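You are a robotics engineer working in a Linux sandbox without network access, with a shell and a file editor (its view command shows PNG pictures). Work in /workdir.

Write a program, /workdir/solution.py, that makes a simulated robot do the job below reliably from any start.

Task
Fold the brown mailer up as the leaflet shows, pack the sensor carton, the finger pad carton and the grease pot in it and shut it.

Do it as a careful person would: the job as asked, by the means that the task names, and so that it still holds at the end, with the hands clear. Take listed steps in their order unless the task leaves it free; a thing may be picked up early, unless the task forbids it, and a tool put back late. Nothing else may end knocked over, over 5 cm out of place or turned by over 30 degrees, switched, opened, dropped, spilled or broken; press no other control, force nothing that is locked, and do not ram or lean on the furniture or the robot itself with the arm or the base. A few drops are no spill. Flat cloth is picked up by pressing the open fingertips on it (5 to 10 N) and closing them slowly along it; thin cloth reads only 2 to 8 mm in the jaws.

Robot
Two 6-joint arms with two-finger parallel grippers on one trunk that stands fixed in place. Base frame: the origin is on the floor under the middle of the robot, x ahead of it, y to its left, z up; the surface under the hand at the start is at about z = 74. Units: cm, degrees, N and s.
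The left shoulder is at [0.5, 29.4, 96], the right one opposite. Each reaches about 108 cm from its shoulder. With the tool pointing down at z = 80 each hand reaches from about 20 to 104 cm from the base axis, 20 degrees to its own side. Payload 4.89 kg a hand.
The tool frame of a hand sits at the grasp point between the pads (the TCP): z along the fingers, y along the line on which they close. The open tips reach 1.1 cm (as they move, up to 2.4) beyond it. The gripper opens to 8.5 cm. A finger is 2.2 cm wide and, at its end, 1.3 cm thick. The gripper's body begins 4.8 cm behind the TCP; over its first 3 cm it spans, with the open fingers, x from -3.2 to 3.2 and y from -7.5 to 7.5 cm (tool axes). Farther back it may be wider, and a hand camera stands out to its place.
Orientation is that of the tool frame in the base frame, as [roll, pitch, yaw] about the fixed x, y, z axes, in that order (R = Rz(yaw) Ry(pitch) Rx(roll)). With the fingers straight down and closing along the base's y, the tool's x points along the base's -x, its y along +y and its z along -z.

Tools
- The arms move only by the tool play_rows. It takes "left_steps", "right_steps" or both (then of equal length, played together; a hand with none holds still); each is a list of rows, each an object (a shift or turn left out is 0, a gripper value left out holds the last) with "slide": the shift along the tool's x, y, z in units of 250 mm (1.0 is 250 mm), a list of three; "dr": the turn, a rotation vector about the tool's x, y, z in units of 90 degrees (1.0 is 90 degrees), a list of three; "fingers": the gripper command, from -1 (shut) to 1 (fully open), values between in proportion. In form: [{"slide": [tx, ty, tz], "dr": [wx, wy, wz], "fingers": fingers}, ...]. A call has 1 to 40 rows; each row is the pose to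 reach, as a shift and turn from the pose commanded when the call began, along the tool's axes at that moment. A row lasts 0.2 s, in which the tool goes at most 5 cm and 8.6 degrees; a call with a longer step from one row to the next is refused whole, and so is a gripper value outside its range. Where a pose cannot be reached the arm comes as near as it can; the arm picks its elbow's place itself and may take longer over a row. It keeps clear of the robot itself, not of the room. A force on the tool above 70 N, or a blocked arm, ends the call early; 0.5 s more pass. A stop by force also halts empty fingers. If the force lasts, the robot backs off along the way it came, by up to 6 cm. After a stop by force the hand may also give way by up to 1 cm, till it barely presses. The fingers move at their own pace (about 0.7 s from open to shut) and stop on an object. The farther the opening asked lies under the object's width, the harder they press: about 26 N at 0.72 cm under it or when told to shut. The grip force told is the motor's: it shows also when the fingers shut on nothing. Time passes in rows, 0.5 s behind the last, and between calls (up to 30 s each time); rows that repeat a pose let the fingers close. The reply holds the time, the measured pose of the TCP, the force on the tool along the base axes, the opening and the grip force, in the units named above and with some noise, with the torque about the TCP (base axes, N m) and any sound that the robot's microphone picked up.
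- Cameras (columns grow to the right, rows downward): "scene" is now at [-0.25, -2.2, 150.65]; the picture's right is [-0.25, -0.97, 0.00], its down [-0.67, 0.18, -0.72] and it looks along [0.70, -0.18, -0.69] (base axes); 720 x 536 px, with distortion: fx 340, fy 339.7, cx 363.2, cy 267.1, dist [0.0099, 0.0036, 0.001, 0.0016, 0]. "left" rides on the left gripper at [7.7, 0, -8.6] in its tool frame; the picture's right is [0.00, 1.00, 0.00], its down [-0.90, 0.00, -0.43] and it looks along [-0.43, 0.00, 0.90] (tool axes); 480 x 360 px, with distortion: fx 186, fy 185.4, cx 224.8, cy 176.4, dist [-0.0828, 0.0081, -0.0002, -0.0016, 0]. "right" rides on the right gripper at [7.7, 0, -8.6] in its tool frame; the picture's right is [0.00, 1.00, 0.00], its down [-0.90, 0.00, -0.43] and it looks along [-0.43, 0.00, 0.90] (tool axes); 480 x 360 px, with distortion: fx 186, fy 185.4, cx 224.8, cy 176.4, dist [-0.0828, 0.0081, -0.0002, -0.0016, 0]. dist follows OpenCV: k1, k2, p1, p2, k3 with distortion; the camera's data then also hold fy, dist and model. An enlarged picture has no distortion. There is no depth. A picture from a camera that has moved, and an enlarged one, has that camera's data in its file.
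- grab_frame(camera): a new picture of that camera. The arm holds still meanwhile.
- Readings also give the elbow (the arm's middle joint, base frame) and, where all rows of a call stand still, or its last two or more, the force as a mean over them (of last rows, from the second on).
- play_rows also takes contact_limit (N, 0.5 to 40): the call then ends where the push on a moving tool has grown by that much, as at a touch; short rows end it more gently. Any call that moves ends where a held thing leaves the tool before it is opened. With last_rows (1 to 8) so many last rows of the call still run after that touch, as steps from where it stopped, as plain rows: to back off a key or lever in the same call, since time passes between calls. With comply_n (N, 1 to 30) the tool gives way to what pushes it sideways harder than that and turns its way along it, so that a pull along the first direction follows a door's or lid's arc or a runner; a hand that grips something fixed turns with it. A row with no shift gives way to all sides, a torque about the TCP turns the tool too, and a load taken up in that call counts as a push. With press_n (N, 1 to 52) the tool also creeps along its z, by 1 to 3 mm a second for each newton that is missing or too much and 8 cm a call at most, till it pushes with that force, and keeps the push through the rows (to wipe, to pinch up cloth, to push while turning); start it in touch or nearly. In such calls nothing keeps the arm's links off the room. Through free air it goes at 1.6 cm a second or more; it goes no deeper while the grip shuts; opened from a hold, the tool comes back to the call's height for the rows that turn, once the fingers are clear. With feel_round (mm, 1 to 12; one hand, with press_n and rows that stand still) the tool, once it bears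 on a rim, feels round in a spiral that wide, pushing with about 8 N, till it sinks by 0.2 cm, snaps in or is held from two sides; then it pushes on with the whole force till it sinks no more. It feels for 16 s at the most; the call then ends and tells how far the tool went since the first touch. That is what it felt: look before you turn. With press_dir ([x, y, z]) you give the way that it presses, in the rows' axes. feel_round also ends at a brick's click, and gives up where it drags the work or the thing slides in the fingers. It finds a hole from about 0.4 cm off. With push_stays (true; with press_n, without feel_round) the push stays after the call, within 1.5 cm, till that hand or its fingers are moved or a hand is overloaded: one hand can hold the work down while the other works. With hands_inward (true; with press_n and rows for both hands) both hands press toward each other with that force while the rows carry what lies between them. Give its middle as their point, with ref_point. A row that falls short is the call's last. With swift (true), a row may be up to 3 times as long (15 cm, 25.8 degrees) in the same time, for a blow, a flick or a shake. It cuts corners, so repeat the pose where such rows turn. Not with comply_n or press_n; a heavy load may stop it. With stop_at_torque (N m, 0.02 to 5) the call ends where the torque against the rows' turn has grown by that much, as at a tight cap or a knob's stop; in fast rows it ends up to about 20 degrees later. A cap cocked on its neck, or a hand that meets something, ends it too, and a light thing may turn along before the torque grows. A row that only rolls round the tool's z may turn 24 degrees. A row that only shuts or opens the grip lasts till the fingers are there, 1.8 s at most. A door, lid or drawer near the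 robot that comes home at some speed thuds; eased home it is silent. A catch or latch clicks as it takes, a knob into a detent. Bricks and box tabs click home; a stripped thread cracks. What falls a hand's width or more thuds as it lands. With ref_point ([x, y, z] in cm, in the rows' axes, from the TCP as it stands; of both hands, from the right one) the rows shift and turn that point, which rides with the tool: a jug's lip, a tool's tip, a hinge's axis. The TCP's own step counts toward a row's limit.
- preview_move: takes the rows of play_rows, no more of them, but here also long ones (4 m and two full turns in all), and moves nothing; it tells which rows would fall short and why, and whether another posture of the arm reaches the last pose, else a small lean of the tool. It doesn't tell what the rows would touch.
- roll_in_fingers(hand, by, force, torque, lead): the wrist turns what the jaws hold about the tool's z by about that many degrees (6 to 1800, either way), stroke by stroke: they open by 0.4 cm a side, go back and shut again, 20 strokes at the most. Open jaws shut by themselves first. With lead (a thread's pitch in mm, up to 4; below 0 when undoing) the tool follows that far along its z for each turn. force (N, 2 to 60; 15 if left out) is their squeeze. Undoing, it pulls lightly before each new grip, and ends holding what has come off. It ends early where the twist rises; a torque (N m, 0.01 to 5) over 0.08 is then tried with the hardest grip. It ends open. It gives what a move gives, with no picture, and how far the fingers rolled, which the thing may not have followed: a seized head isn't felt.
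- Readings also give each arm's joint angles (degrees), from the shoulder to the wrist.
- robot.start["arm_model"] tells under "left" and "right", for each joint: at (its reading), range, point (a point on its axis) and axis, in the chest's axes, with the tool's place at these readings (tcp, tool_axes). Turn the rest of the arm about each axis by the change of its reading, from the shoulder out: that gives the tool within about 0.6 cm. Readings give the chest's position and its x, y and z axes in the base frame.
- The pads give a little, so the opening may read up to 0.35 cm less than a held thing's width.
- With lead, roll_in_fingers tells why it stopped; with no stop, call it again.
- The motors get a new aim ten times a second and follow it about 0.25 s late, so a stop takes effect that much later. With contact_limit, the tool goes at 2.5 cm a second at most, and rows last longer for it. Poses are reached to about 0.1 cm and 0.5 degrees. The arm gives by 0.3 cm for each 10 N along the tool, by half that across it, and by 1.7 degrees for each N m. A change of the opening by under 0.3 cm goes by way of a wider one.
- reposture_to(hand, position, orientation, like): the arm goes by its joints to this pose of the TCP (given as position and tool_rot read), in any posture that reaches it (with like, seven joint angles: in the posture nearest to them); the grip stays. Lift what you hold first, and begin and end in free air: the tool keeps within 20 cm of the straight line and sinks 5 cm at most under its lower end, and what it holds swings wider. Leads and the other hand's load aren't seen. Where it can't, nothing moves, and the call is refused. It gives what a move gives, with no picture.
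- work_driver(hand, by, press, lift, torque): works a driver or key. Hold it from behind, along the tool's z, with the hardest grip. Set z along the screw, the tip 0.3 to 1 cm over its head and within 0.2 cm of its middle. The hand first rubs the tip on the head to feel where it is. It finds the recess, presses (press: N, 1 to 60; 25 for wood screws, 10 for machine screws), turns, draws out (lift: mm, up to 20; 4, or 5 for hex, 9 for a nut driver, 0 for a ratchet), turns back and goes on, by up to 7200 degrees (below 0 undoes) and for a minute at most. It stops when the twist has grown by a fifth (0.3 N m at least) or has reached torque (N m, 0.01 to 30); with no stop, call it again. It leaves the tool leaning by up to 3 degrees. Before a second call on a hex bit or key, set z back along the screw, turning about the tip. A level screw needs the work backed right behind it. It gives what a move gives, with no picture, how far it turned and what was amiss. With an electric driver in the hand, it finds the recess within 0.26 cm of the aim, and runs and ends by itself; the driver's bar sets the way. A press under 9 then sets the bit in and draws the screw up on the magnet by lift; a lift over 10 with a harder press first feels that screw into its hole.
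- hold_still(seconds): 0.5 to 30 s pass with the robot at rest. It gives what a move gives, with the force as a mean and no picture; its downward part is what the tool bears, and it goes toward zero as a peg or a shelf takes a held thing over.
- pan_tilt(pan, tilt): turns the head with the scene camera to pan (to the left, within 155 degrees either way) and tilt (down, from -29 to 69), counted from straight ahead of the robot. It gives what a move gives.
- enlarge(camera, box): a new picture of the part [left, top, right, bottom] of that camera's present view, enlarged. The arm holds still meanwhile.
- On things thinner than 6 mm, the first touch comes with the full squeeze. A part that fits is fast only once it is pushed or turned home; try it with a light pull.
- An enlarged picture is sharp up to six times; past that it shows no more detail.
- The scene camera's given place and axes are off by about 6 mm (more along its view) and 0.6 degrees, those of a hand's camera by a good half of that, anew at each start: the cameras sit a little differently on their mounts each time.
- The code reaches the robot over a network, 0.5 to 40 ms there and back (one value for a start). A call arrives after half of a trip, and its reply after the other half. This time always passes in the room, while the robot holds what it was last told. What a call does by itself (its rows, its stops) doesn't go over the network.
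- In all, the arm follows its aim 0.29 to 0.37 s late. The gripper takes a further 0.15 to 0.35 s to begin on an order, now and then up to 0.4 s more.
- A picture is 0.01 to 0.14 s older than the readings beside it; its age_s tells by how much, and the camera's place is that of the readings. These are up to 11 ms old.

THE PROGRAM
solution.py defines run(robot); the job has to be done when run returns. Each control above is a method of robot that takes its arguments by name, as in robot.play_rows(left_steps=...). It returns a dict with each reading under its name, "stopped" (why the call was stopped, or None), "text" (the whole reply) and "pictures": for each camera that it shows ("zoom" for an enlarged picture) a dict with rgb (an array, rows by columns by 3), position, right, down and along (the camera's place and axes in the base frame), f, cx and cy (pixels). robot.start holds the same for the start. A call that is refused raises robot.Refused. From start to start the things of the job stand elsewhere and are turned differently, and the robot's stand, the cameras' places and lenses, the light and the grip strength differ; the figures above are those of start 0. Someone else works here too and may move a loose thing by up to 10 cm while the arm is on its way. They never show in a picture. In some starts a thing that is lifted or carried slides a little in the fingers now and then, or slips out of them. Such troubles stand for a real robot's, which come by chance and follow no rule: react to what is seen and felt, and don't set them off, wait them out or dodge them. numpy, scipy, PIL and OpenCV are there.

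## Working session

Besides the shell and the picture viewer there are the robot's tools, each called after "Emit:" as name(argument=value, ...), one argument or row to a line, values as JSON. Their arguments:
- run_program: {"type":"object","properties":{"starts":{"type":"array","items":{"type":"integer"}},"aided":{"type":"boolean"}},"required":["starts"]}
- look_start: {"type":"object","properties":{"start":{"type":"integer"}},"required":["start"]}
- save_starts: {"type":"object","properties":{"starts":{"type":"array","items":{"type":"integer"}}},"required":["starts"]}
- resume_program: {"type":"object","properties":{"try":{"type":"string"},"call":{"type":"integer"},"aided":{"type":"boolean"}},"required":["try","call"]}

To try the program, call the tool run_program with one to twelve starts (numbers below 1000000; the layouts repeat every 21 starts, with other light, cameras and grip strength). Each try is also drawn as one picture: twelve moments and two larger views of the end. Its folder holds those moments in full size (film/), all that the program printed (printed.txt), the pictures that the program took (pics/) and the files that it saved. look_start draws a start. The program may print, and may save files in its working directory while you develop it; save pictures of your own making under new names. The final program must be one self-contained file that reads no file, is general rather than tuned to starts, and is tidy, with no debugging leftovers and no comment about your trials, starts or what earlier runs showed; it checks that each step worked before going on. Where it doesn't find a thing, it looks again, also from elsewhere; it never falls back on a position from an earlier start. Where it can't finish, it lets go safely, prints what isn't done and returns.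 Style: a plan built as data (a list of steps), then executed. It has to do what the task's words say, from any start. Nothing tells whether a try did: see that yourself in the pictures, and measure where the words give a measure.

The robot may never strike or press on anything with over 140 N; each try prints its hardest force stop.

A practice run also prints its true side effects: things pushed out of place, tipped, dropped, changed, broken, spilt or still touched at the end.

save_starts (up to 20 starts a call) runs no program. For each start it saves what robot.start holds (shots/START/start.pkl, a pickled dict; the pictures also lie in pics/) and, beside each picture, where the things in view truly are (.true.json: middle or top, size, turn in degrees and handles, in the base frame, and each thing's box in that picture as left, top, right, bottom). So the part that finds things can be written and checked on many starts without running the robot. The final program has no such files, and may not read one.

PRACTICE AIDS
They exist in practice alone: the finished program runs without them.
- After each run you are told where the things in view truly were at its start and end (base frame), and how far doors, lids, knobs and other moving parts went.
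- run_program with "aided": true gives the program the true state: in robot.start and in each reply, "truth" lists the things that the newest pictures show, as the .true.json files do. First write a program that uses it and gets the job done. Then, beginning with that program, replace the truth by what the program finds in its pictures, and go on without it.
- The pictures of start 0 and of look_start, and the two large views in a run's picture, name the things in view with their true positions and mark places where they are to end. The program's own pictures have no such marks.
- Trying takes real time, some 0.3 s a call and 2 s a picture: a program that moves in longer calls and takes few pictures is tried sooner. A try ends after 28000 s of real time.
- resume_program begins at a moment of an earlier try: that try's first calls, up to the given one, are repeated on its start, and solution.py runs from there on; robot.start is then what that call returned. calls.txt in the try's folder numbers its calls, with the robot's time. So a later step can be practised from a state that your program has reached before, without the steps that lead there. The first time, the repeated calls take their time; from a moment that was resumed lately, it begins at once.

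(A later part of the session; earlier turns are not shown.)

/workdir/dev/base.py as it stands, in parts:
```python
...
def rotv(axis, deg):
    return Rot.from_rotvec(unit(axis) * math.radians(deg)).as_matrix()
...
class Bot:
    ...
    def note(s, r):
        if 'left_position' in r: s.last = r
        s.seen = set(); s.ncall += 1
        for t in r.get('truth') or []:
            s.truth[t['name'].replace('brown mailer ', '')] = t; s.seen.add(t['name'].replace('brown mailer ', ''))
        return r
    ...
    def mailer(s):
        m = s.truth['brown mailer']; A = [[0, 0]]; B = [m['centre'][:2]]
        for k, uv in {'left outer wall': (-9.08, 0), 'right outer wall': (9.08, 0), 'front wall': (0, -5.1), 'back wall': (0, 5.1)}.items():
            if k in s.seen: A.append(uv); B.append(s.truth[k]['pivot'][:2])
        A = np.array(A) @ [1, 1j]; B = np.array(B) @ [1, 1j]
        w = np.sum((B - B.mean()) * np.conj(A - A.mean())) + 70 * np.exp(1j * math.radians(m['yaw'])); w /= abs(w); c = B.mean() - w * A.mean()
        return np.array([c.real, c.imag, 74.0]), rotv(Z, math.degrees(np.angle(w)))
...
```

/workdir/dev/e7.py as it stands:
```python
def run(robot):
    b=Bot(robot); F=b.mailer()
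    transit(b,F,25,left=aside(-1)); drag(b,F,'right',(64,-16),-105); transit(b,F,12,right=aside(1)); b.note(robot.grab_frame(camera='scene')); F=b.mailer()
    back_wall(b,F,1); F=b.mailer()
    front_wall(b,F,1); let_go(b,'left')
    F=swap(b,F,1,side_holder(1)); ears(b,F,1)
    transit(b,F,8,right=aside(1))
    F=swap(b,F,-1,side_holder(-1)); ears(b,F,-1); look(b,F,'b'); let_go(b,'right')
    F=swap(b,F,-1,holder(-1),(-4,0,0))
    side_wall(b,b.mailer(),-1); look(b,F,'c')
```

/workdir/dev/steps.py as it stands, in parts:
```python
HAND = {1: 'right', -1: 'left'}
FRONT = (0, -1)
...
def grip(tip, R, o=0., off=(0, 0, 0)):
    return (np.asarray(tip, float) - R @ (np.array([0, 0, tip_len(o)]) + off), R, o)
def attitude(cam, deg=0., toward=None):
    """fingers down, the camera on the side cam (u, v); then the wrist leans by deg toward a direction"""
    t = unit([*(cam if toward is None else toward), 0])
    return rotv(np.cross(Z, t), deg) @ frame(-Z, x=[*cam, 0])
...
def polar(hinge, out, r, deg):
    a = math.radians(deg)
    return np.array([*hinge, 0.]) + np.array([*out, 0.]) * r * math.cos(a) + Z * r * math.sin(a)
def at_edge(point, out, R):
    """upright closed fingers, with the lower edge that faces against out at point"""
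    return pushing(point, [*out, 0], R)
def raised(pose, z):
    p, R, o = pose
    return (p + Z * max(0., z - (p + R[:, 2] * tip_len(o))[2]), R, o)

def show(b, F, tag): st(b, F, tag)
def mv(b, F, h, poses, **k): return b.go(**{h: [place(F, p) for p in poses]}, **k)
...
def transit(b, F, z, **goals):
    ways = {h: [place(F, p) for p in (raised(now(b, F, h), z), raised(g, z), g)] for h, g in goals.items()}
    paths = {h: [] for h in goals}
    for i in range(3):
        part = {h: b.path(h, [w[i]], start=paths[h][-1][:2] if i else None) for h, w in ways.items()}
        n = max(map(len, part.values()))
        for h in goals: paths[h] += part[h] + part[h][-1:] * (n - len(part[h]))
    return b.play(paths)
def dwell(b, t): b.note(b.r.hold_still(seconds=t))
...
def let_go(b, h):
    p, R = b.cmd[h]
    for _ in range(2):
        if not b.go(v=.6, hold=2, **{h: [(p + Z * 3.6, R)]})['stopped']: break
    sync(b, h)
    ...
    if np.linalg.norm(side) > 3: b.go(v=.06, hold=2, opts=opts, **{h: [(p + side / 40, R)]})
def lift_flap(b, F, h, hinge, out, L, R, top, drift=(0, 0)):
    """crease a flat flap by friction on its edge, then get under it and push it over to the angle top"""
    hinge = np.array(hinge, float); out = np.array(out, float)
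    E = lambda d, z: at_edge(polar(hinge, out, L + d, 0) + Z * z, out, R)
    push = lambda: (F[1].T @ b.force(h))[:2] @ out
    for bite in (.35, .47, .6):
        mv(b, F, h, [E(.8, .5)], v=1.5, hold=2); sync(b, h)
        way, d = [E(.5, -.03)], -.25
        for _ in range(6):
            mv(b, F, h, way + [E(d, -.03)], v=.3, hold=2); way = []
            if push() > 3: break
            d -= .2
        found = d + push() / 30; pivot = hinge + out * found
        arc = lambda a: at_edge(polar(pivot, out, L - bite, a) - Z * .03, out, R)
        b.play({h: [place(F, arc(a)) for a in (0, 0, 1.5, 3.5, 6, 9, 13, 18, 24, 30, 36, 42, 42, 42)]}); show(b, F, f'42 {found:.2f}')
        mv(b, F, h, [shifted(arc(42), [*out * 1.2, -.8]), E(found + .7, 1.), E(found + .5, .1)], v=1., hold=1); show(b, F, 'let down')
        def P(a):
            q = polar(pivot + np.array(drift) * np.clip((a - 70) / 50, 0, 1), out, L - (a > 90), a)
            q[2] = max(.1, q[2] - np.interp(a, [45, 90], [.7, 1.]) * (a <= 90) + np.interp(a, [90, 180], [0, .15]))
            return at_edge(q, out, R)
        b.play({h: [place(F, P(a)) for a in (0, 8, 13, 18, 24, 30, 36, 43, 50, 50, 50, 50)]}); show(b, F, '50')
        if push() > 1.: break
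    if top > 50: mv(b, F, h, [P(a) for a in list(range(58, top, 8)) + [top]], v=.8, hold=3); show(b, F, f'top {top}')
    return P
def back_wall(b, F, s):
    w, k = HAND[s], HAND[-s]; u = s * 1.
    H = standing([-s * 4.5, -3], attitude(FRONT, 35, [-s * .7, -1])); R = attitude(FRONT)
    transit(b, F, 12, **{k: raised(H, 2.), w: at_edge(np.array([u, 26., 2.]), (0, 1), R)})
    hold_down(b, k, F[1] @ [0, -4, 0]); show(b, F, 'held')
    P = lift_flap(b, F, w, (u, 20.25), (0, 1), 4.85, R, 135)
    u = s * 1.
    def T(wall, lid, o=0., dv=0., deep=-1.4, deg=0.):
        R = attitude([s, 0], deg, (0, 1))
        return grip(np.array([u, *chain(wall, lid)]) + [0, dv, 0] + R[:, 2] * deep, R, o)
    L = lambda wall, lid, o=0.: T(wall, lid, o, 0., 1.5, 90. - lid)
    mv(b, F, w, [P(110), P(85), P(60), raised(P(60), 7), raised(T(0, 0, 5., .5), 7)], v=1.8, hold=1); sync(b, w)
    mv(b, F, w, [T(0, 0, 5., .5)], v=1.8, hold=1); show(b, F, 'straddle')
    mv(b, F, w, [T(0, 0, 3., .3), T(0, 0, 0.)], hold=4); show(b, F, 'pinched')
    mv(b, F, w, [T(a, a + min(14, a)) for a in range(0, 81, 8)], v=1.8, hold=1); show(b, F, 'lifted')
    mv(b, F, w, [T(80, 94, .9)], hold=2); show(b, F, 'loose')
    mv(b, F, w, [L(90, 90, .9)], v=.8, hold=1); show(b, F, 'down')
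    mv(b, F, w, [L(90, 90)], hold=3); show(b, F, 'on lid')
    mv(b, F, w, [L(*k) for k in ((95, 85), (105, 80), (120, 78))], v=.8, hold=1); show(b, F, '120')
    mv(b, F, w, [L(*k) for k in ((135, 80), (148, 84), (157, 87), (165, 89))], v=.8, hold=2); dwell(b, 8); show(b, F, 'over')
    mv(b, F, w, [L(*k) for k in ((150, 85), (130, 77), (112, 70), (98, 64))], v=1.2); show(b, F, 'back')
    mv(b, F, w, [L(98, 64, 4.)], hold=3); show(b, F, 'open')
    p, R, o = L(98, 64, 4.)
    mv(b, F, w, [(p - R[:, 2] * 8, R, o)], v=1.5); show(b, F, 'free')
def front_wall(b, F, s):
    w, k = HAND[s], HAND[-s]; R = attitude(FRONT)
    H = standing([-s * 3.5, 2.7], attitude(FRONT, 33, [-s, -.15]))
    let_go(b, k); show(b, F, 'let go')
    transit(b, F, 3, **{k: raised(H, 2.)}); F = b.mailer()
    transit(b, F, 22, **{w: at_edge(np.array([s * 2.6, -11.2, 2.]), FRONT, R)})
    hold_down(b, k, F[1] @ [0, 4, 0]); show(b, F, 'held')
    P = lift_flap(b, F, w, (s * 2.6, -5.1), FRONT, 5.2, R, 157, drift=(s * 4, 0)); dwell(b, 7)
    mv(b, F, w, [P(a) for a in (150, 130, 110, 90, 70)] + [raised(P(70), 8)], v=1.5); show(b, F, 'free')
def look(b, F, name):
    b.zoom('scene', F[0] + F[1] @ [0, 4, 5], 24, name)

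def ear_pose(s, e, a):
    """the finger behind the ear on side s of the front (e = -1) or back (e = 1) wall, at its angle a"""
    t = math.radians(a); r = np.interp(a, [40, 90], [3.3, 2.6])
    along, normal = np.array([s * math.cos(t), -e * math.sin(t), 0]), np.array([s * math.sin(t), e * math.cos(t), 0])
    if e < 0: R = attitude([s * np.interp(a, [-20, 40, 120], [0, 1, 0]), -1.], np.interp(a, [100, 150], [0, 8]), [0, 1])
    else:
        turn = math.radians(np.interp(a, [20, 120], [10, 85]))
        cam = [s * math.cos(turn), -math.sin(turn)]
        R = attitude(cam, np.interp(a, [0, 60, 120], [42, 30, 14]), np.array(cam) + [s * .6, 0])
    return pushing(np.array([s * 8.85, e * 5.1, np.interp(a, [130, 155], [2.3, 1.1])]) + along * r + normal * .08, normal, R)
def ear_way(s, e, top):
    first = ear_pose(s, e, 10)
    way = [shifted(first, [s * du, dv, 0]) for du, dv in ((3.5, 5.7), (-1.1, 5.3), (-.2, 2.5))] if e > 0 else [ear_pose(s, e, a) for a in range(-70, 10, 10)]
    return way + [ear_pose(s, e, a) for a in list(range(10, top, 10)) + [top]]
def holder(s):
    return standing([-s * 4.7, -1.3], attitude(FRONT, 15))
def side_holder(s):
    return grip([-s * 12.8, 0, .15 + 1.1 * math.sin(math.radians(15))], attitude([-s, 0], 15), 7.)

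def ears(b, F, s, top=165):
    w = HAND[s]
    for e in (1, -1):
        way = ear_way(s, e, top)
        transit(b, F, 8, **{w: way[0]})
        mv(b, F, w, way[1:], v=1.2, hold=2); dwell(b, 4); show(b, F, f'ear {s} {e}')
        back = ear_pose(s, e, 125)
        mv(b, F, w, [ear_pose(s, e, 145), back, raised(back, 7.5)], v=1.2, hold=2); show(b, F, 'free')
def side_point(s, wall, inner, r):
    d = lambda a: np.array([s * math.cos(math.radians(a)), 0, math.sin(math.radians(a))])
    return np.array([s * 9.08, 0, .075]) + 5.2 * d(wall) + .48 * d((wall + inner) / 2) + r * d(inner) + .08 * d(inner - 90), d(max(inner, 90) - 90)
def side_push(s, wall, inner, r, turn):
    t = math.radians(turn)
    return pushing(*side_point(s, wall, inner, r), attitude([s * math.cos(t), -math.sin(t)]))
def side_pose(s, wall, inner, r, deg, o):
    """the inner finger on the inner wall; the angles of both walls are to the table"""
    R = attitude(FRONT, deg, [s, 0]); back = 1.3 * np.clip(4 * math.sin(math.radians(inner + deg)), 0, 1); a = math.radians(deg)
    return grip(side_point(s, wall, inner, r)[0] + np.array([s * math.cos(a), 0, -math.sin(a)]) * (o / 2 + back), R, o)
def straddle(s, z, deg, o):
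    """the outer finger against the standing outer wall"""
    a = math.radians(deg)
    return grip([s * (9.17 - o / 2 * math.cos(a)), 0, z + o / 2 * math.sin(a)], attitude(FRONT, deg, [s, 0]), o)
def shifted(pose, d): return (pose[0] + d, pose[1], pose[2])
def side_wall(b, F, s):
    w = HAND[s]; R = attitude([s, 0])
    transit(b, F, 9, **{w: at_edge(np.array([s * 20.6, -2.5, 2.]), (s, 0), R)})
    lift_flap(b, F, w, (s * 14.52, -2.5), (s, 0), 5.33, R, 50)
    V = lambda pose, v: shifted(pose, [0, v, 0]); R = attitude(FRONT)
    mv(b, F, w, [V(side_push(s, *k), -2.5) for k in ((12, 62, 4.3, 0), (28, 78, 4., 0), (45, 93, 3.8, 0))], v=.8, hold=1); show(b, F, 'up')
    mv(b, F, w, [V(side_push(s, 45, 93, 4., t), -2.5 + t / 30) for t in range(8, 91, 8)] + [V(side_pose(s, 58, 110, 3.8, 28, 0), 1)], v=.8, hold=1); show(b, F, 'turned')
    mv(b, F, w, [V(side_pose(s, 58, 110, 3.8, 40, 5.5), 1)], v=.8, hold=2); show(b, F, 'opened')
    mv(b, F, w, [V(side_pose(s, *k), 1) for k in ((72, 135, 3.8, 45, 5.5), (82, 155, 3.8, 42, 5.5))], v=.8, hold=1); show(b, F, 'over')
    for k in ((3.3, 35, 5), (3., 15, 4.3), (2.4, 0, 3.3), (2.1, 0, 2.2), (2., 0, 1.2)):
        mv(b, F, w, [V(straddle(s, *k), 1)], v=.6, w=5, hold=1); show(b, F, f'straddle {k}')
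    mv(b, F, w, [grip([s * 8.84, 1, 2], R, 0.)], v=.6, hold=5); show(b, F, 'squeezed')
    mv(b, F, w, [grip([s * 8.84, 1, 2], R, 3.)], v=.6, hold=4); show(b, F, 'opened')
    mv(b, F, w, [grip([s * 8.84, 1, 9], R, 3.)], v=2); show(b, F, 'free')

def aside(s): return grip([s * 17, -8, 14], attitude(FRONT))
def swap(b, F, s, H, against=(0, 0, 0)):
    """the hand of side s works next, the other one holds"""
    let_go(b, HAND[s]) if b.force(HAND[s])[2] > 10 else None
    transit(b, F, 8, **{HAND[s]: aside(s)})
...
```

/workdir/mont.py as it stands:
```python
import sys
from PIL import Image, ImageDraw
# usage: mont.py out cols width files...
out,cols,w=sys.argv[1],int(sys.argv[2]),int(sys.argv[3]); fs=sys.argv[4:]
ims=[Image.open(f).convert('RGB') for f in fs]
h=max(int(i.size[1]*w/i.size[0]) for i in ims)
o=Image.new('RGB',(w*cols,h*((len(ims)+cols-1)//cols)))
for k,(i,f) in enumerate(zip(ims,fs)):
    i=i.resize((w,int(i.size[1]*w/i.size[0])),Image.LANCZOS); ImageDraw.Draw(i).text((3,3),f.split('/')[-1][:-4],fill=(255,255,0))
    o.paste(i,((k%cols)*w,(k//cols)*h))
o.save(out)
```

Emit:
resume_program(
  try="020_start10",
  call=57,
  aided=true,
)

```text
start 10: the program ran to its end; ended at 179 s after 16 calls; force stops 0; side effects: spares box front is still touched; spares box right front ear is still touched; spares box left side is still touched; picture: runs/021_start10/film.png
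truly, at the start (base frame, cm): brown mailer middle [66.2, -15.5, 74.1], turned -122.0 degrees; sensor carton middle [94.8, -1.0, 75.1], turned -81.0 degrees; brown mailer inside top [66.5, -15.7, 74.2], turned -122.0 degrees; finger pad carton middle [87.6, 19.1, 75.0], turned 163.0 degrees; grease pot middle [69.8, -39.6, 75.2], turned -21.0 degrees; brown mailer right inner wall middle [57.0, -30.2, 74.1], turned to -0.0 degrees (shut 90.0, open 0.0); brown mailer right wall top middle [58.5, -27.8, 74.1], turned to -0.0 degrees (shut 90.0, open 0.0); brown mailer right outer wall middle [60.0, -25.4, 74.1], turned to -0.0 degrees (shut 90.0, open 0.0); brown mailer right back ear middle [66.7, -28.9, 74.1], turned to 0.0 degrees (shut 90.0, open 0.0); brown mailer right front ear middle [53.9, -20.9, 74.1], turned to -0.0 degrees (shut 90.0, open 0.0); brown mailer right lid wing middle [73.9, -32.3, 74.1], turned to 0.0 degrees (shut 90.0, open 0.0); brown mailer back wall middle [72.7, -19.6, 74.1], turned to -0.0 degrees (shut 90.0, open 0.0); brown mailer front wall middle [59.7, -11.4, 74.1], turned to 0.0 degrees (shut 90.0, open 0.0); brown mailer lid middle [79.1, -23.6, 74.1], turned to -0.0 degrees (shut 90.0, open 0.0); brown mailer left front ear middle [65.6, -2.2, 74.1], turned to -0.0 degrees (shut 90.0, open 0.0); brown mailer tuck flap middle [85.3, -27.5, 74.1], turned to -0.0 degrees (shut 90.0, open 0.0)
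truly, at the end (base frame, cm): brown mailer middle [64.1, -15.5, 74.4], turned -104.0 degrees; sensor carton middle [94.8, -1.0, 75.1], turned -81.0 degrees; brown mailer inside top [64.5, -15.6, 74.5], turned -104.0 degrees; finger pad carton middle [87.6, 19.1, 75.0], turned 163.0 degrees; grease pot middle [69.8, -39.6, 75.2], turned -21.0 degrees; brown mailer left wall top middle [67.7, -1.4, 74.1], turned to 2.9 degrees (shut 90.0, open 0.0); brown mailer left outer wall middle [67.0, -4.1, 74.1], turned to 2.0 degrees (shut 90.0, open 0.0); brown mailer right front ear middle [58.8, -24.4, 77.0], turned to 56.9 degrees (shut 90.0, open 0.0); brown mailer left inner wall middle [68.4, 1.3, 74.2], turned to -0.0 degrees (shut 90.0, open 0.0); brown mailer right outer wall middle [61.2, -26.8, 74.4], turned to -9.6 degrees (shut 90.0, open 0.0); brown mailer left front ear middle [61.2, -3.5, 76.6], turned to -27.8 degrees (shut 90.0, open 0.0); brown mailer right wall top middle [60.5, -29.5, 74.1], turned to 5.3 degrees (shut 90.0, open 0.0); brown mailer right back ear middle [64.9, -24.6, 77.4], turned to 91.5 degrees (shut 90.0, open 0.0); brown mailer left back ear middle [73.3, -6.9, 76.3], turned to -42.0 degrees (shut 90.0, open 0.0); brown mailer right inner wall middle [59.8, -32.2, 74.1], turned to 2.1 degrees (shut 90.0, open 0.0); brown mailer left lid wing middle [75.4, -7.5, 83.1], turned to 0.1 degrees (shut 90.0, open 0.0)
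truly, parts that move: brown mailer right inner wall turns from 90 (shut) to 0 (open) degrees: -0 at the start, -0 to 2.1 on the way, 2.1 at the end; brown mailer right wall top turns from 90 (shut) to 0 (open) degrees: -0 at the start, -0 to 5.3 on the way, 5.3 at the end; brown mailer right outer wall turns from 90 (shut) to 0 (open) degrees: -0 at the start, -9.6 to 0.1 on the way, -9.6 at the end; brown mailer right back ear turns from 90 (shut) to 0 (open) degrees: 0 at the start, -42.2 to 157.4 on the way, 91.5 at the end; brown mailer right front ear turns from 90 (shut) to 0 (open) degrees: -0 at the start, -53.8 to 56.9 on the way, 56.9 at the end; brown mailer right lid wing turns from 90 (shut) to 0 (open) degrees: 0 at the start, 0 to 0.2 on the way, 0.2 at the end; brown mailer back wall turns from 90 (shut) to 0 (open) degrees: -0 at the start, -0 to 162.3 on the way, 83.6 at the end; brown mailer front wall turns from 90 (shut) to 0 (open) degrees: 0 at the start, 0 to 156 on the way, 94.1 at the end
```

```bash
cd /workdir && ./lg
```

```text
/workdir/runs/021_start10
#2 163s start l:[-12.94 -0.10 0.32] F[0.7 -5.2 44.0] r:[8.74 -9.18 2.31] F[0.1 -0.1 -0.1] FW=92 LBE=-42 LFE=-28 LWT=3 RBE=92 RFE=-28 M=[63.8, -15.9, 74.1] -104.0 t0
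#3 164s a -40 r:[10.09 -8.27 2.22] F[0.4 -0.6 0.4]
#4 166s a -20 r:[10.63 -7.29 2.22] F[0.2 -0.4 0.4] RFE=-20
#5 167s a -10 r:[11.01 -6.91 2.27] F[-0.1 1.0 0.7] RFE=-10
#6 168s a 0 l:[-12.93 -0.10 0.30] F[1.1 -4.2 41.2] r:[11.28 -6.57 2.23] F[-0.4 -0.8 0.8] RFE=-1
#7 170s a 10 r:[11.45 -6.07 2.25] F[0.3 -0.1 -1.2] RFE=9
#8 171s a 20 r:[11.60 -5.57 2.28] F[0.6 -0.6 -0.6] RFE=19
#9 172s a 30 r:[11.88 -4.91 2.26] F[-0.4 -1.7 0.1] RFE=27
#10 174s a 40 r:[12.03 -4.10 2.29] F[1.0 -0.8 -0.7] FW=94 RFE=37
#11 175s a 50 r:[12.36 -3.01 2.25] F[1.2 -1.2 0.1] RFE=46 ROW=-2
#12 176s a 60 r:[12.27 -2.74 2.28] F[2.5 -4.6 3.0] RFE=48 RWT=2
#13 177s a 70 r:[11.88 -2.64 2.36] F[9.9 -3.7 3.2] RFE=56 ROW=-4
#14 179s a 90 l:[-13.38 0.02 0.28] F[-9.2 -2.8 40.4] r:[11.29 -2.99 2.59] F[27.8 -4.6 9.9] LOW=2 RIW=2 ROW=-10 RWT=5 M=[64.1, -15.5, 74.4] -104.0 t2
```

View /workdir/runs/021_start10/z1.png

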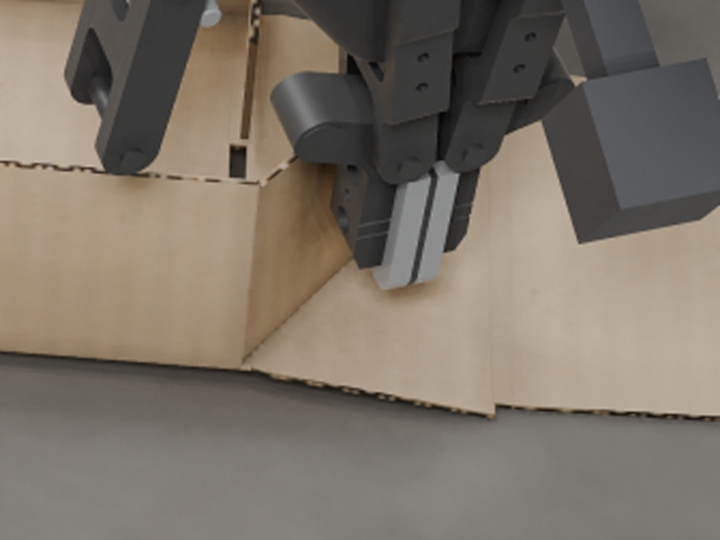

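```bash
cd /workdir
python3 - <<'E'
s=open('dev/steps.py').read()
a=s.index("    if e < 0: R = attitude([s * np.interp"); e=s.index("    else:\n        turn = math.radians(np.interp(a, [20, 120]")
s=s[:a]+'''    if e < 0:
        turn = math.radians(np.interp(a, [-10, 20, 120], [-20, 10, 85]))
        R = rotv(along, -s * np.interp(a, [60, 130], [18, 8])) @ attitude([-s * math.cos(turn), -math.sin(turn)])
        if R[:, 2] @ normal > 0: R = rotv(along, s * np.interp(a, [60, 130], [18, 8])) @ attitude([-s * math.cos(turn), -math.sin(turn)])
'''+s[e:]
s=s.replace("range(-70, 10, 10)","range(-60, 10, 10)")
a=s.index("    V = lambda pose, v: shifted"); e=s.index("    for k in ((3.3, 35, 5)")
s=s[:a]+'''    V = lambda pose, v: shifted(pose, [0, v, 0])
    S = lambda u, z: at_edge(np.array([s * u, -2., z]), (s, 0), R)
    for k in ((16.5, 3.9), (14.5, 4.2), (12, 4.4), (9.4, 4.4)):
        mv(b, F, w, [S(*k)], v=.8, hold=2); show(b, F, f'push {k}')
    dwell(b, 4); R0 = R; R = attitude(FRONT)
    mv(b, F, w, [at_edge(np.array([s * 18, -2., 7]), (s, 0), R0), V(shifted(straddle(s, 3.5, 45, 5.5), [s * 12, 0, 0]), 1)], v=2.5, hold=1); show(b, F, 'V')
    for d in (6, 3, 1.5, 0):
        mv(b, F, w, [V(shifted(straddle(s, 3.5, 45, 5.5), [s * d, 0, 0]), 1)], v=.8, hold=2); show(b, F, f'V {d}')
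'''+s[e:]
open('dev/steps.py','w').write(s)
E
cat > dev/e8.py <<'E'
def run(robot):
    b=Bot(robot); b.note(robot.grab_frame(camera='scene')); F=b.mailer(); s=1; e=-1; w='right'
    b.open['right']=0.
    ears(b,F,1,es=(-1,))
    transit(b,F,8,right=aside(1))
    F=swap(b,F,-1,side_holder(-1)); ears(b,F,-1); look(b,F,'b'); let_go(b,'right')
    F=swap(b,F,-1,holder(-1),(-4,0,0))
    side_wall(b,b.mailer(),-1); look(b,F,'c')
E
sed -i 's/def ears(b, F, s, top=165):/def ears(b, F, s, top=165, es=(1, -1)):/; s/    for e in (1, -1):\n        way/XX/' dev/steps.py
python3 - <<'E'
s=open('/workdir/dev/steps.py').read()
s=s.replace("    for e in (1, -1):\n        way = ear_way","    for e in es:\n        way = ear_way")
open('/workdir/dev/steps.py','w').write(s)
E
./mk dev/base.py dev/kin.py dev/model.py dev/steps.py dev/e7.py && python3 dev/fake.py 10 64 -16 -105; ./mk dev/base.py dev/kin.py dev/model.py dev/steps.py dev/e8.py
```

```text
CHECK {'gap': 0.16928171030599826, 'spare': 33.95227659234518, 'roll': 28.130683745131755}
CHECK {'gap': 0.42854288314746136, 'spare': 34.08176154464255, 'roll': 27.65367394722762}
dry run ok
```

Emit:
resume_program(
  try="020_start10",
  call=57,
  aided=true,
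)

```text
start 10: the program ran to its end; ended at 303 s after 57 calls; force stops 0; side effects: spares box is still touched; picture: runs/022_start10/film.png
truly, at the start (base frame, cm): brown mailer middle [66.2, -15.5, 74.1], turned -122.0 degrees; sensor carton middle [94.8, -1.0, 75.1], turned -81.0 degrees; brown mailer inside top [66.5, -15.7, 74.2], turned -122.0 degrees; finger pad carton middle [87.6, 19.1, 75.0], turned 163.0 degrees; grease pot middle [69.8, -39.6, 75.2], turned -21.0 degrees; brown mailer right inner wall middle [57.0, -30.2, 74.1], turned to -0.0 degrees (shut 90.0, open 0.0); brown mailer right wall top middle [58.5, -27.8, 74.1], turned to -0.0 degrees (shut 90.0, open 0.0); brown mailer right outer wall middle [60.0, -25.4, 74.1], turned to -0.0 degrees (shut 90.0, open 0.0); brown mailer right back ear middle [66.7, -28.9, 74.1], turned to 0.0 degrees (shut 90.0, open 0.0); brown mailer right front ear middle [53.9, -20.9, 74.1], turned to -0.0 degrees (shut 90.0, open 0.0); brown mailer right lid wing middle [73.9, -32.3, 74.1], turned to 0.0 degrees (shut 90.0, open 0.0); brown mailer back wall middle [72.7, -19.6, 74.1], turned to -0.0 degrees (shut 90.0, open 0.0); brown mailer front wall middle [59.7, -11.4, 74.1], turned to 0.0 degrees (shut 90.0, open 0.0); brown mailer lid middle [79.1, -23.6, 74.1], turned to -0.0 degrees (shut 90.0, open 0.0); brown mailer left front ear middle [65.6, -2.2, 74.1], turned to -0.0 degrees (shut 90.0, open 0.0); brown mailer tuck flap middle [85.3, -27.5, 74.1], turned to -0.0 degrees (shut 90.0, open 0.0)
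truly, at the end (base frame, cm): brown mailer middle [63.6, -15.8, 74.1], turned -104.0 degrees; brown mailer inside top [64.0, -15.9, 74.2], turned -104.0 degrees; finger pad carton middle [87.6, 19.1, 75.0], turned 163.0 degrees; grease pot middle [69.8, -39.6, 75.2], turned -21.0 degrees; brown mailer right front ear middle [58.4, -23.5, 76.7], turned to 92.0 degrees (shut 90.0, open 0.0); brown mailer front wall middle [58.4, -14.5, 76.7], turned to 84.9 degrees (shut 90.0, open 0.0); brown mailer right back ear middle [64.5, -25.1, 76.8], turned to 91.4 degrees (shut 90.0, open 0.0); brown mailer right outer wall middle [60.7, -27.1, 74.1], turned to 0.1 degrees (shut 90.0, open 0.0); brown mailer back wall middle [68.8, -17.1, 76.7], turned to 83.5 degrees (shut 90.0, open 0.0); brown mailer left back ear middle [68.9, -8.0, 76.8], turned to 89.7 degrees (shut 90.0, open 0.0); brown mailer left lid wing middle [75.1, -8.2, 83.0], turned to 0.1 degrees (shut 90.0, open 0.0); brown mailer left front ear middle [62.7, -6.6, 76.7], turned to 94.7 degrees (shut 90.0, open 0.0); brown mailer right wall top middle [60.0, -29.9, 74.1], turned to 1.2 degrees (shut 90.0, open 0.0); brown mailer left inner wall middle [67.4, -0.9, 76.7], turned to 73.8 degrees (shut 90.0, open 0.0); brown mailer left outer wall middle [66.5, -4.5, 74.1], turned to 1.0 degrees (shut 90.0, open 0.0); brown mailer left wall top middle [67.2, -1.7, 74.2], turned to 1.1 degrees (shut 90.0, open 0.0)
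truly, parts that move: brown mailer right inner wall turns from 90 (shut) to 0 (open) degrees: -0 at the start, -0 to 0.2 on the way, 0.1 at the end; brown mailer right wall top turns from 90 (shut) to 0 (open) degrees: -0 at the start, -0 to 2.8 on the way, 1.2 at the end; brown mailer right outer wall turns from 90 (shut) to 0 (open) degrees: -0 at the start, -0.3 to 0.1 on the way, 0.1 at the end; brown mailer right back ear turns from 90 (shut) to 0 (open) degrees: 0 at the start, 0 to 91.5 on the way, 91.4 at the end; brown mailer right front ear turns from 90 (shut) to 0 (open) degrees: -0 at the start, -27.8 to 158.7 on the way, 92 at the end; brown mailer right lid wing turns from 90 (shut) to 0 (open) degrees: 0 at the start, 0 to 0.2 on the way, 0.1 at the end; brown mailer back wall turns from 90 (shut) to 0 (open) degrees: -0 at the start, -0 to 84.2 on the way, 83.5 at the end; brown mailer front wall turns from 90 (shut) to 0 (open) degrees: 0 at the start, 0 to 92 on the way, 84.9 at the end
```

```bash
cd /workdir && ./lg; d=$(ls -d runs/* | tail -1); python3 mont.py m0.png 2 640 $d/b.png $d/c.png
```

```text
/workdir/runs/022_start10
#4 175s ear 1 -1 l:[-12.94 -0.11 0.30] F[0.7 -4.5 41.8] r:[7.33 -3.12 0.93] F[0.0 0.6 0.5] FW=86 LBE=-42 LFE=-28 LWT=3 RBE=92 RFE=158 M=[63.8, -15.9, 74.1] -104.0 t0
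#5 178s free r:[8.77 -1.85 7.52] F[-0.0 -0.7 0.1] RFE=92
#14 199s held l:[-16.98 -7.89 14.01] F[-0.8 -0.1 -0.6] r:[12.88 0.17 0.33] F[-2.1 -1.0 41.8] BW=83 L=-37 RWT=3
#17 214s ear -1 1 l:[-7.24 3.34 0.76] F[0.4 -1.1 -0.1] LBE=162 LWT=1
#18 217s free l:[-8.80 1.98 7.58] F[0.6 -0.4 -0.3] LBE=94
#21 232s ear -1 -1 l:[-7.34 -3.25 0.84] F[-0.7 0.4 0.7] LFE=163
#22 234s free l:[-8.70 -2.05 7.47] F[-0.2 0.3 -0.5] LFE=95
#32 251s held l:[-16.81 -8.06 13.96] F[0.1 0.2 0.7] r:[4.77 -1.32 0.40] F[-0.4 -2.5 42.1] RWT=1
#36 263s 42 -0.08 l:[-19.35 -2.53 3.38] F[-3.6 -0.7 1.1] LIW=33 LWT=14
#37 265s let down l:[-21.43 -2.56 0.08] F[0.0 0.6 -0.1] LIW=13 LWT=1
#38 268s 50 l:[-19.01 -2.64 3.42] F[-1.5 0.6 0.8] LIW=38 LWT=14
#39 269s push (16.5, 3.9) l:[-17.55 -2.11 3.99] F[-0.4 0.6 0.6] r:[4.79 -1.30 0.40] F[-1.5 1.2 42.0] LIW=55 LOW=2
#40 271s push (14.5, 4.2) l:[-15.62 -2.09 4.32] F[-1.6 0.6 -0.3] LIW=77 LOW=6 LWT=12
#41 273s push (12, 4.4) l:[-13.03 -2.05 4.49] F[-0.8 -0.5 0.9] LIW=110 LOW=10 LWT=10
#42 274s push (9.4, 4.4) l:[-10.50 -2.04 4.44] F[-0.5 -0.3 -1.2] LIW=58
#44 283s V l:[-19.24 0.89 5.44] F[-0.1 -0.4 0.3]
#45 286s V 6 l:[-13.35 0.86 5.56] F[-0.5 0.5 0.6] LIW=77 LWT=3
#46 288s V 3 l:[-10.39 0.99 5.53] F[-1.6 -0.3 0.6] LIW=116 LOW=6 LWT=8
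#47 289s V 1.5 l:[-8.84 0.91 5.52] F[-0.2 0.6 0.1] LIW=132 LOW=4
#48 290s V 0 l:[-7.32 0.95 5.57] F[1.4 0.1 0.8] LIW=139
#49 292s straddle (3.3, 35, 5) l:[-7.20 0.96 4.87] F[1.3 0.1 1.5] LIW=131 LWT=4
#50 293s straddle (3.0, 15, 4.3) l:[-7.13 0.92 3.56] F[0.4 0.4 0.2] LIW=74 LOW=1 LWT=1
CHECK {'gap': 0.9790926004592093, 'spare': 13.667468104786863, 'roll': 16.0085775943911}
#51 295s straddle (2.4, 0, 3.3) l:[-7.56 1.01 2.43] F[0.3 0.5 1.1]
CHECK {'gap': 0.9744683362201514, 'spare': 13.930123125444538, 'roll': 15.617639855419085}
#52 296s straddle (2.1, 0, 2.2) l:[-8.10 1.03 2.06] F[0.5 0.2 0.2]
#53 298s straddle (2.0, 0, 1.2) l:[-8.59 1.02 1.98] F[-0.2 0.0 -0.3]
#54 299s squeezed l:[-8.85 1.01 2.01] F[2.3 -0.0 0.4] LBE=89
#55 301s opened l:[-8.82 0.96 2.02] F[-1.0 -0.5 0.0]
#56 303s free l:[-8.89 0.87 8.88] F[-0.3 -0.4 -0.4]
```

View /workdir/m0.png

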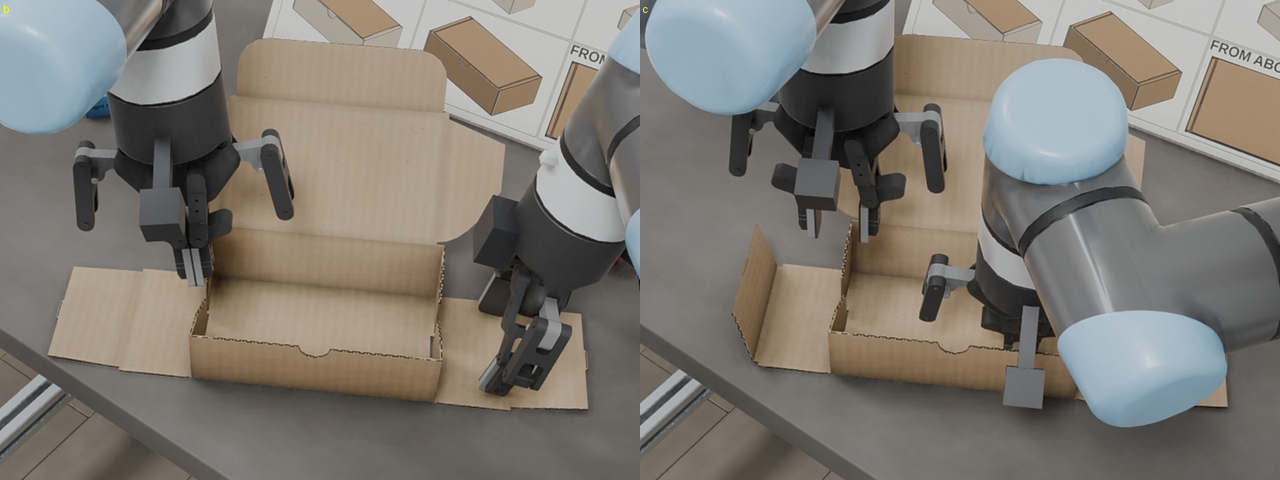

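```bash
cd /workdir
python3 - <<'E'
s=open('dev/steps.py').read()
s=s.replace("def lift_flap(b, F, h, hinge, out, L, R, top, drift=(0, 0)):","def lift_flap(b, F, h, hinge, out, L, finger, top, drift=(0, 0)):")
s=s.replace("E = lambda d, z: at_edge(polar(hinge, out, L + d, 0) + Z * z, out, R)","E = lambda d, z: finger(polar(hinge, out, L + d, 0) + Z * z)")
s=s.replace("arc = lambda a: at_edge(polar(pivot, out, L - bite, a) - Z * .03, out, R)","arc = lambda a: finger(polar(pivot, out, L - bite, a) - Z * .03)")
s=s.replace("            return at_edge(q, out, R)","            return finger(q)")
s=s.replace("(0, 1), 4.85, R, 135)","(0, 1), 4.85, lambda q: at_edge(q, (0, 1), R), 135)")
s=s.replace("FRONT, 5.2, R, 157","FRONT, 5.2, lambda q: at_edge(q, FRONT, R), 157")
a=s.index("def side_point"); e=s.index("def straddle")
s=s[:a]+'''def side_point(s, wall, inner, r):
    d = lambda a: np.array([s * math.cos(math.radians(a)), 0, math.sin(math.radians(a))])
    return np.array([s * 9.08, 0, .075]) + 5.2 * d(wall) + .48 * d(wall + min(20, inner - wall)) + r * d(inner)
def outer_pad(s, point, deg, o):
    """open fingers, the lower edge of the outer pad at point"""
    a = math.radians(deg)
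    return grip(point + np.array([-s * math.cos(a), 0, math.sin(a)]) * o / 2, attitude(FRONT, deg, [s, 0]), o)
'''+s[e:]
a=s.index("def side_wall"); e=s.index("    for k in ((3.3, 35, 5)")
s=s[:a]+'''def side_wall(b, F, s):
    w = HAND[s]; R = attitude(FRONT); V = lambda pose, v: shifted(pose, [0, v, 0])
    finger = lambda q: outer_pad(s, q, 5, 5.)
    transit(b, F, 9, **{w: finger(np.array([s * 20.6, -2.5, 2.]))})
    lift_flap(b, F, w, (s * 14.52, -2.5), (s, 0), 5.33, finger, 50)
    G = lambda wall, inner, o=0., dv=-2.5: V(outer_pad(s, side_point(s, wall, inner, 3.2), 90 - inner, o), dv)
    mv(b, F, w, [finger(np.array([s * 17, -2.5, 3.3])), G(0, 75, 5., -1.5), G(0, 75, 5., -.5)], v=.8, hold=1); show(b, F, '75')
    mv(b, F, w, [G(0, 75, o, -.5) for o in (4, 3, 2, 1, 0)], v=.8, hold=4); show(b, F, 'pinched')
    for k in ((20, 80), (45, 87), (70, 95), (88, 102)):
        mv(b, F, w, [G(a, np.interp(a, [0, 88], [75, 102]), 0, -.5) for a in (k[0] - 12, k[0])], v=.8, hold=2); show(b, F, f'up {k}')
    dwell(b, 5)
    mv(b, F, w, [G(70, 95, 0, -.5), G(55, 90, 0, -.5), G(55, 90, 3, -.5)], v=.8, hold=3); show(b, F, 'open')
    mv(b, F, w, [raised(G(55, 90, 3, -.5), 12)], v=2., hold=1); show(b, F, 'off')
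    W = lambda d: V(shifted(straddle(s, 3.4, 45, 4.5), [s * d, 0, 0]), 1)
    mv(b, F, w, [raised(W(11), 12), W(11)], v=2.5, hold=1); show(b, F, 'V')
    for d in (6, 4, 2.5, 1.2, 0):
        mv(b, F, w, [W(d)], v=.8, hold=2); show(b, F, f'V {d}')
    look(b, F, 'v')
'''+s[e:].replace("(3.3, 35, 5), (3., 15, 4.3)","(3.2, 30, 4.3), (3., 15, 4.)")
open('dev/steps.py','w').write(s)
E
cat > dev/e8.py <<'E'
def run(robot):
    b=Bot(robot); b.note(robot.grab_frame(camera='scene')); F=b.mailer()
    b.open['left']=0.
    side_wall(b,b.mailer(),-1); look(b,F,'c')
E
./mk dev/base.py dev/kin.py dev/model.py dev/steps.py dev/e7.py && python3 dev/fake.py 10 64 -16 -105; ./mk dev/base.py dev/kin.py dev/model.py dev/steps.py dev/e8.py; grep -n " 2[45][0-9]\.[0-9] s" runs/022_start10/calls.txt
```

```text
CHECK {'gap': 0.16928171030599826, 'spare': 33.95227659234518, 'roll': 28.130683745131755}
CHECK {'gap': 0.42854288314746136, 'spare': 34.08176154464255, 'roll': 27.65367394722762}
dry run ok
84:84 241.1 s play_rows
85:85 241.1 s grab_frame
86:86 244.8 s play_rows
87:87 247.4 s play_rows
88:88 249.6 s play_rows
89:89 251.4 s play_rows
90:90 255.9 s play_rows
91:91 257.4 s play_rows
92:92 259.4 s play_rows
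```

Emit:
resume_program(
  try="022_start10",
  call=89,
  aided=true,
)

```text
start 10: the program ran to its end; ended at 311 s after 34 calls; force stops 0; side effects: spares box is still touched; picture: runs/023_start10/film.png
truly, at the start (base frame, cm): brown mailer middle [66.2, -15.5, 74.1], turned -122.0 degrees; sensor carton middle [94.8, -1.0, 75.1], turned -81.0 degrees; brown mailer inside top [66.5, -15.7, 74.2], turned -122.0 degrees; finger pad carton middle [87.6, 19.1, 75.0], turned 163.0 degrees; grease pot middle [69.8, -39.6, 75.2], turned -21.0 degrees; brown mailer right inner wall middle [57.0, -30.2, 74.1], turned to -0.0 degrees (shut 90.0, open 0.0); brown mailer right wall top middle [58.5, -27.8, 74.1], turned to -0.0 degrees (shut 90.0, open 0.0); brown mailer right outer wall middle [60.0, -25.4, 74.1], turned to -0.0 degrees (shut 90.0, open 0.0); brown mailer right back ear middle [66.7, -28.9, 74.1], turned to 0.0 degrees (shut 90.0, open 0.0); brown mailer right front ear middle [53.9, -20.9, 74.1], turned to -0.0 degrees (shut 90.0, open 0.0); brown mailer right lid wing middle [73.9, -32.3, 74.1], turned to 0.0 degrees (shut 90.0, open 0.0); brown mailer back wall middle [72.7, -19.6, 74.1], turned to -0.0 degrees (shut 90.0, open 0.0); brown mailer front wall middle [59.7, -11.4, 74.1], turned to 0.0 degrees (shut 90.0, open 0.0); brown mailer lid middle [79.1, -23.6, 74.1], turned to -0.0 degrees (shut 90.0, open 0.0); brown mailer left front ear middle [65.6, -2.2, 74.1], turned to -0.0 degrees (shut 90.0, open 0.0); brown mailer tuck flap middle [85.3, -27.5, 74.1], turned to -0.0 degrees (shut 90.0, open 0.0)
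truly, at the end (base frame, cm): brown mailer middle [63.8, -15.9, 74.1], turned -105.0 degrees; sensor carton middle [94.8, -1.0, 75.1], turned -81.0 degrees; brown mailer inside top [64.1, -16.0, 74.2], turned -105.0 degrees; finger pad carton middle [87.6, 19.1, 75.0], turned 163.0 degrees; grease pot middle [69.8, -39.6, 75.2], turned -21.0 degrees; brown mailer right front ear middle [58.5, -23.6, 76.7], turned to 91.9 degrees (shut 90.0, open 0.0); brown mailer left inner wall middle [66.3, -6.1, 79.8], turned to 74.2 degrees (shut 90.0, open 0.0); brown mailer front wall middle [58.6, -14.5, 76.7], turned to 84.9 degrees (shut 90.0, open 0.0); brown mailer right back ear middle [64.6, -25.2, 76.7], turned to 91.3 degrees (shut 90.0, open 0.0); brown mailer left wall top middle [66.9, -4.0, 78.4], turned to 26.3 degrees (shut 90.0, open 0.0); brown mailer right outer wall middle [60.8, -27.2, 74.1], turned to 1.0 degrees (shut 90.0, open 0.0); brown mailer left lid wing middle [75.2, -8.4, 83.0], turned to 0.0 degrees (shut 90.0, open 0.0); brown mailer left back ear middle [69.1, -8.1, 76.7], turned to 87.6 degrees (shut 90.0, open 0.0); brown mailer back wall middle [68.9, -17.3, 76.7], turned to 84.4 degrees (shut 90.0, open 0.0); brown mailer left outer wall middle [66.5, -5.6, 76.2], turned to 52.1 degrees (shut 90.0, open 0.0); brown mailer left front ear middle [63.0, -6.5, 76.7], turned to 88.7 degrees (shut 90.0, open 0.0)
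truly, parts that move: brown mailer right inner wall turns from 90 (shut) to 0 (open) degrees: -0 at the start, -0 to 0.2 on the way, 0.2 at the end; brown mailer right wall top turns from 90 (shut) to 0 (open) degrees: -0 at the start, -0 to 2.8 on the way, 1 at the end; brown mailer right outer wall turns from 90 (shut) to 0 (open) degrees: -0 at the start, -0.3 to 2.4 on the way, 1 at the end; brown mailer right back ear turns from 90 (shut) to 0 (open) degrees: 0 at the start, 0 to 91.5 on the way, 91.3 at the end; brown mailer right front ear turns from 90 (shut) to 0 (open) degrees: -0 at the start, -27.8 to 158.7 on the way, 91.9 at the end; brown mailer right lid wing turns from 90 (shut) to 0 (open) degrees: 0 at the start, 0 to 0.1 on the way, 0.1 at the end; brown mailer back wall turns from 90 (shut) to 0 (open) degrees: -0 at the start, -0 to 84.8 on the way, 84.4 at the end; brown mailer front wall turns from 90 (shut) to 0 (open) degrees: 0 at the start, 0 to 92 on the way, 84.9 at the end
```

```bash
cd /workdir && ./lg; d=$(ls -d runs/* | tail -1); python3 mont.py m0.png 2 640 $d/v.png $d/c.png
```

```text
/workdir/runs/023_start10
#6 260s 42 -0.28 l:[-15.88 -2.56 3.56] F[-5.2 0.9 4.4] r:[4.77 -1.42 0.40] F[-1.6 -1.7 42.1] BW=84 FW=85 LBE=94 LFE=96 LIW=28 LWT=13 RBE=91 RFE=92 M=[63.7, -15.9, 74.1] -104.0 t0
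#7 262s let down l:[-17.73 -2.47 0.27] F[-0.0 -0.6 1.7] LIW=10
#8 265s 50 l:[-15.24 -2.52 3.43] F[-1.6 0.4 0.7] LIW=37 LWT=15
#9 267s 75 l:[-13.23 -0.62 3.86] F[-0.4 -0.2 -0.5] LIW=50 LOW=10 LWT=9
#10 269s pinched l:[-15.24 -0.56 3.10] F[8.6 1.0 -0.8] r:[4.75 -1.42 0.43] F[-1.4 1.6 41.1] LIW=55 LOW=8 LWT=11
#11 271s up (20, 80) l:[-14.50 -0.67 4.88] F[10.9 0.2 -6.4] LIW=46 LOW=27 LWT=7
#12 273s up (45, 87) l:[-12.91 -0.71 6.82] F[7.8 0.5 -10.7] LIW=35 LOW=48 LWT=4
#13 275s up (70, 95) l:[-10.52 -0.69 8.27] F[3.2 -2.7 -10.9] LIW=22 LOW=71 LWT=1 ROW=2 M=[63.8, -15.8, 74.3] -105.0 t2
#14 276s up (88, 102) l:[-8.59 -0.58 8.67] F[-0.8 -1.1 -9.8] r:[4.72 -1.38 0.57] F[-2.2 0.1 44.2] LIW=14 LOW=88 LWT=-2
#16 285s open l:[-10.80 -0.47 7.83] F[-0.6 -0.5 0.5] r:[4.78 -1.44 0.42] F[-1.7 0.4 41.4] LIW=28 LOW=58 LWT=2 M=[63.8, -15.9, 74.1] -105.0 t0
#17 286s off l:[-10.63 -0.56 11.83] F[0.2 -0.0 0.7] LOW=48
#18 289s V l:[-18.70 0.94 4.88] F[0.9 -0.2 1.0]
#19 291s V 6 l:[-13.67 0.88 4.82] F[1.4 0.5 0.1] LOW=65
#20 293s V 4 l:[-11.68 0.98 4.69] F[-1.4 1.1 0.2] LOW=81
#21 294s V 2.5 l:[-10.13 0.94 4.85] F[-1.4 -0.3 0.6] LIW=33 LOW=91 LWT=4
#22 296s V 1.2 l:[-8.80 0.99 4.93] F[-0.6 -0.1 0.5] LBE=105 LFE=108 LIW=50 LWT=12
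#23 297s V 0 l:[-7.66 0.93 4.82] F[-1.1 -1.0 -0.3] LIW=60 LWT=14
#26 300s straddle (3.2, 30, 4.3) l:[-7.44 0.90 4.20] F[-0.0 0.4 0.9] LBE=94 LFE=96 LIW=87 LWT=12
#27 301s straddle (3.0, 15, 4.0) l:[-7.29 0.93 3.31] F[0.4 1.0 1.2] LIW=108 LWT=10
#28 303s straddle (2.4, 0, 3.3) l:[-7.58 1.02 2.26] F[0.3 -0.1 0.8] LBE=89 LFE=90 LIW=130 LOW=88
#29 304s straddle (2.1, 0, 2.2) l:[-8.12 0.98 1.92] F[2.5 0.6 0.3] LIW=140 LOW=90 LWT=15
#30 305s straddle (2.0, 0, 1.2) l:[-8.55 0.94 1.73] F[3.9 0.1 -1.9] LIW=132 LWT=38
#31 306s squeezed l:[-8.77 0.92 1.66] F[5.8 2.5 -0.3] LIW=127 LWT=52
#32 309s opened l:[-8.90 0.97 1.82] F[0.7 -0.3 -0.1] LIW=121 LWT=41
#33 311s free l:[-8.85 0.92 8.79] F[-0.5 0.3 -0.1] LIW=74 LOW=52 LWT=26
```

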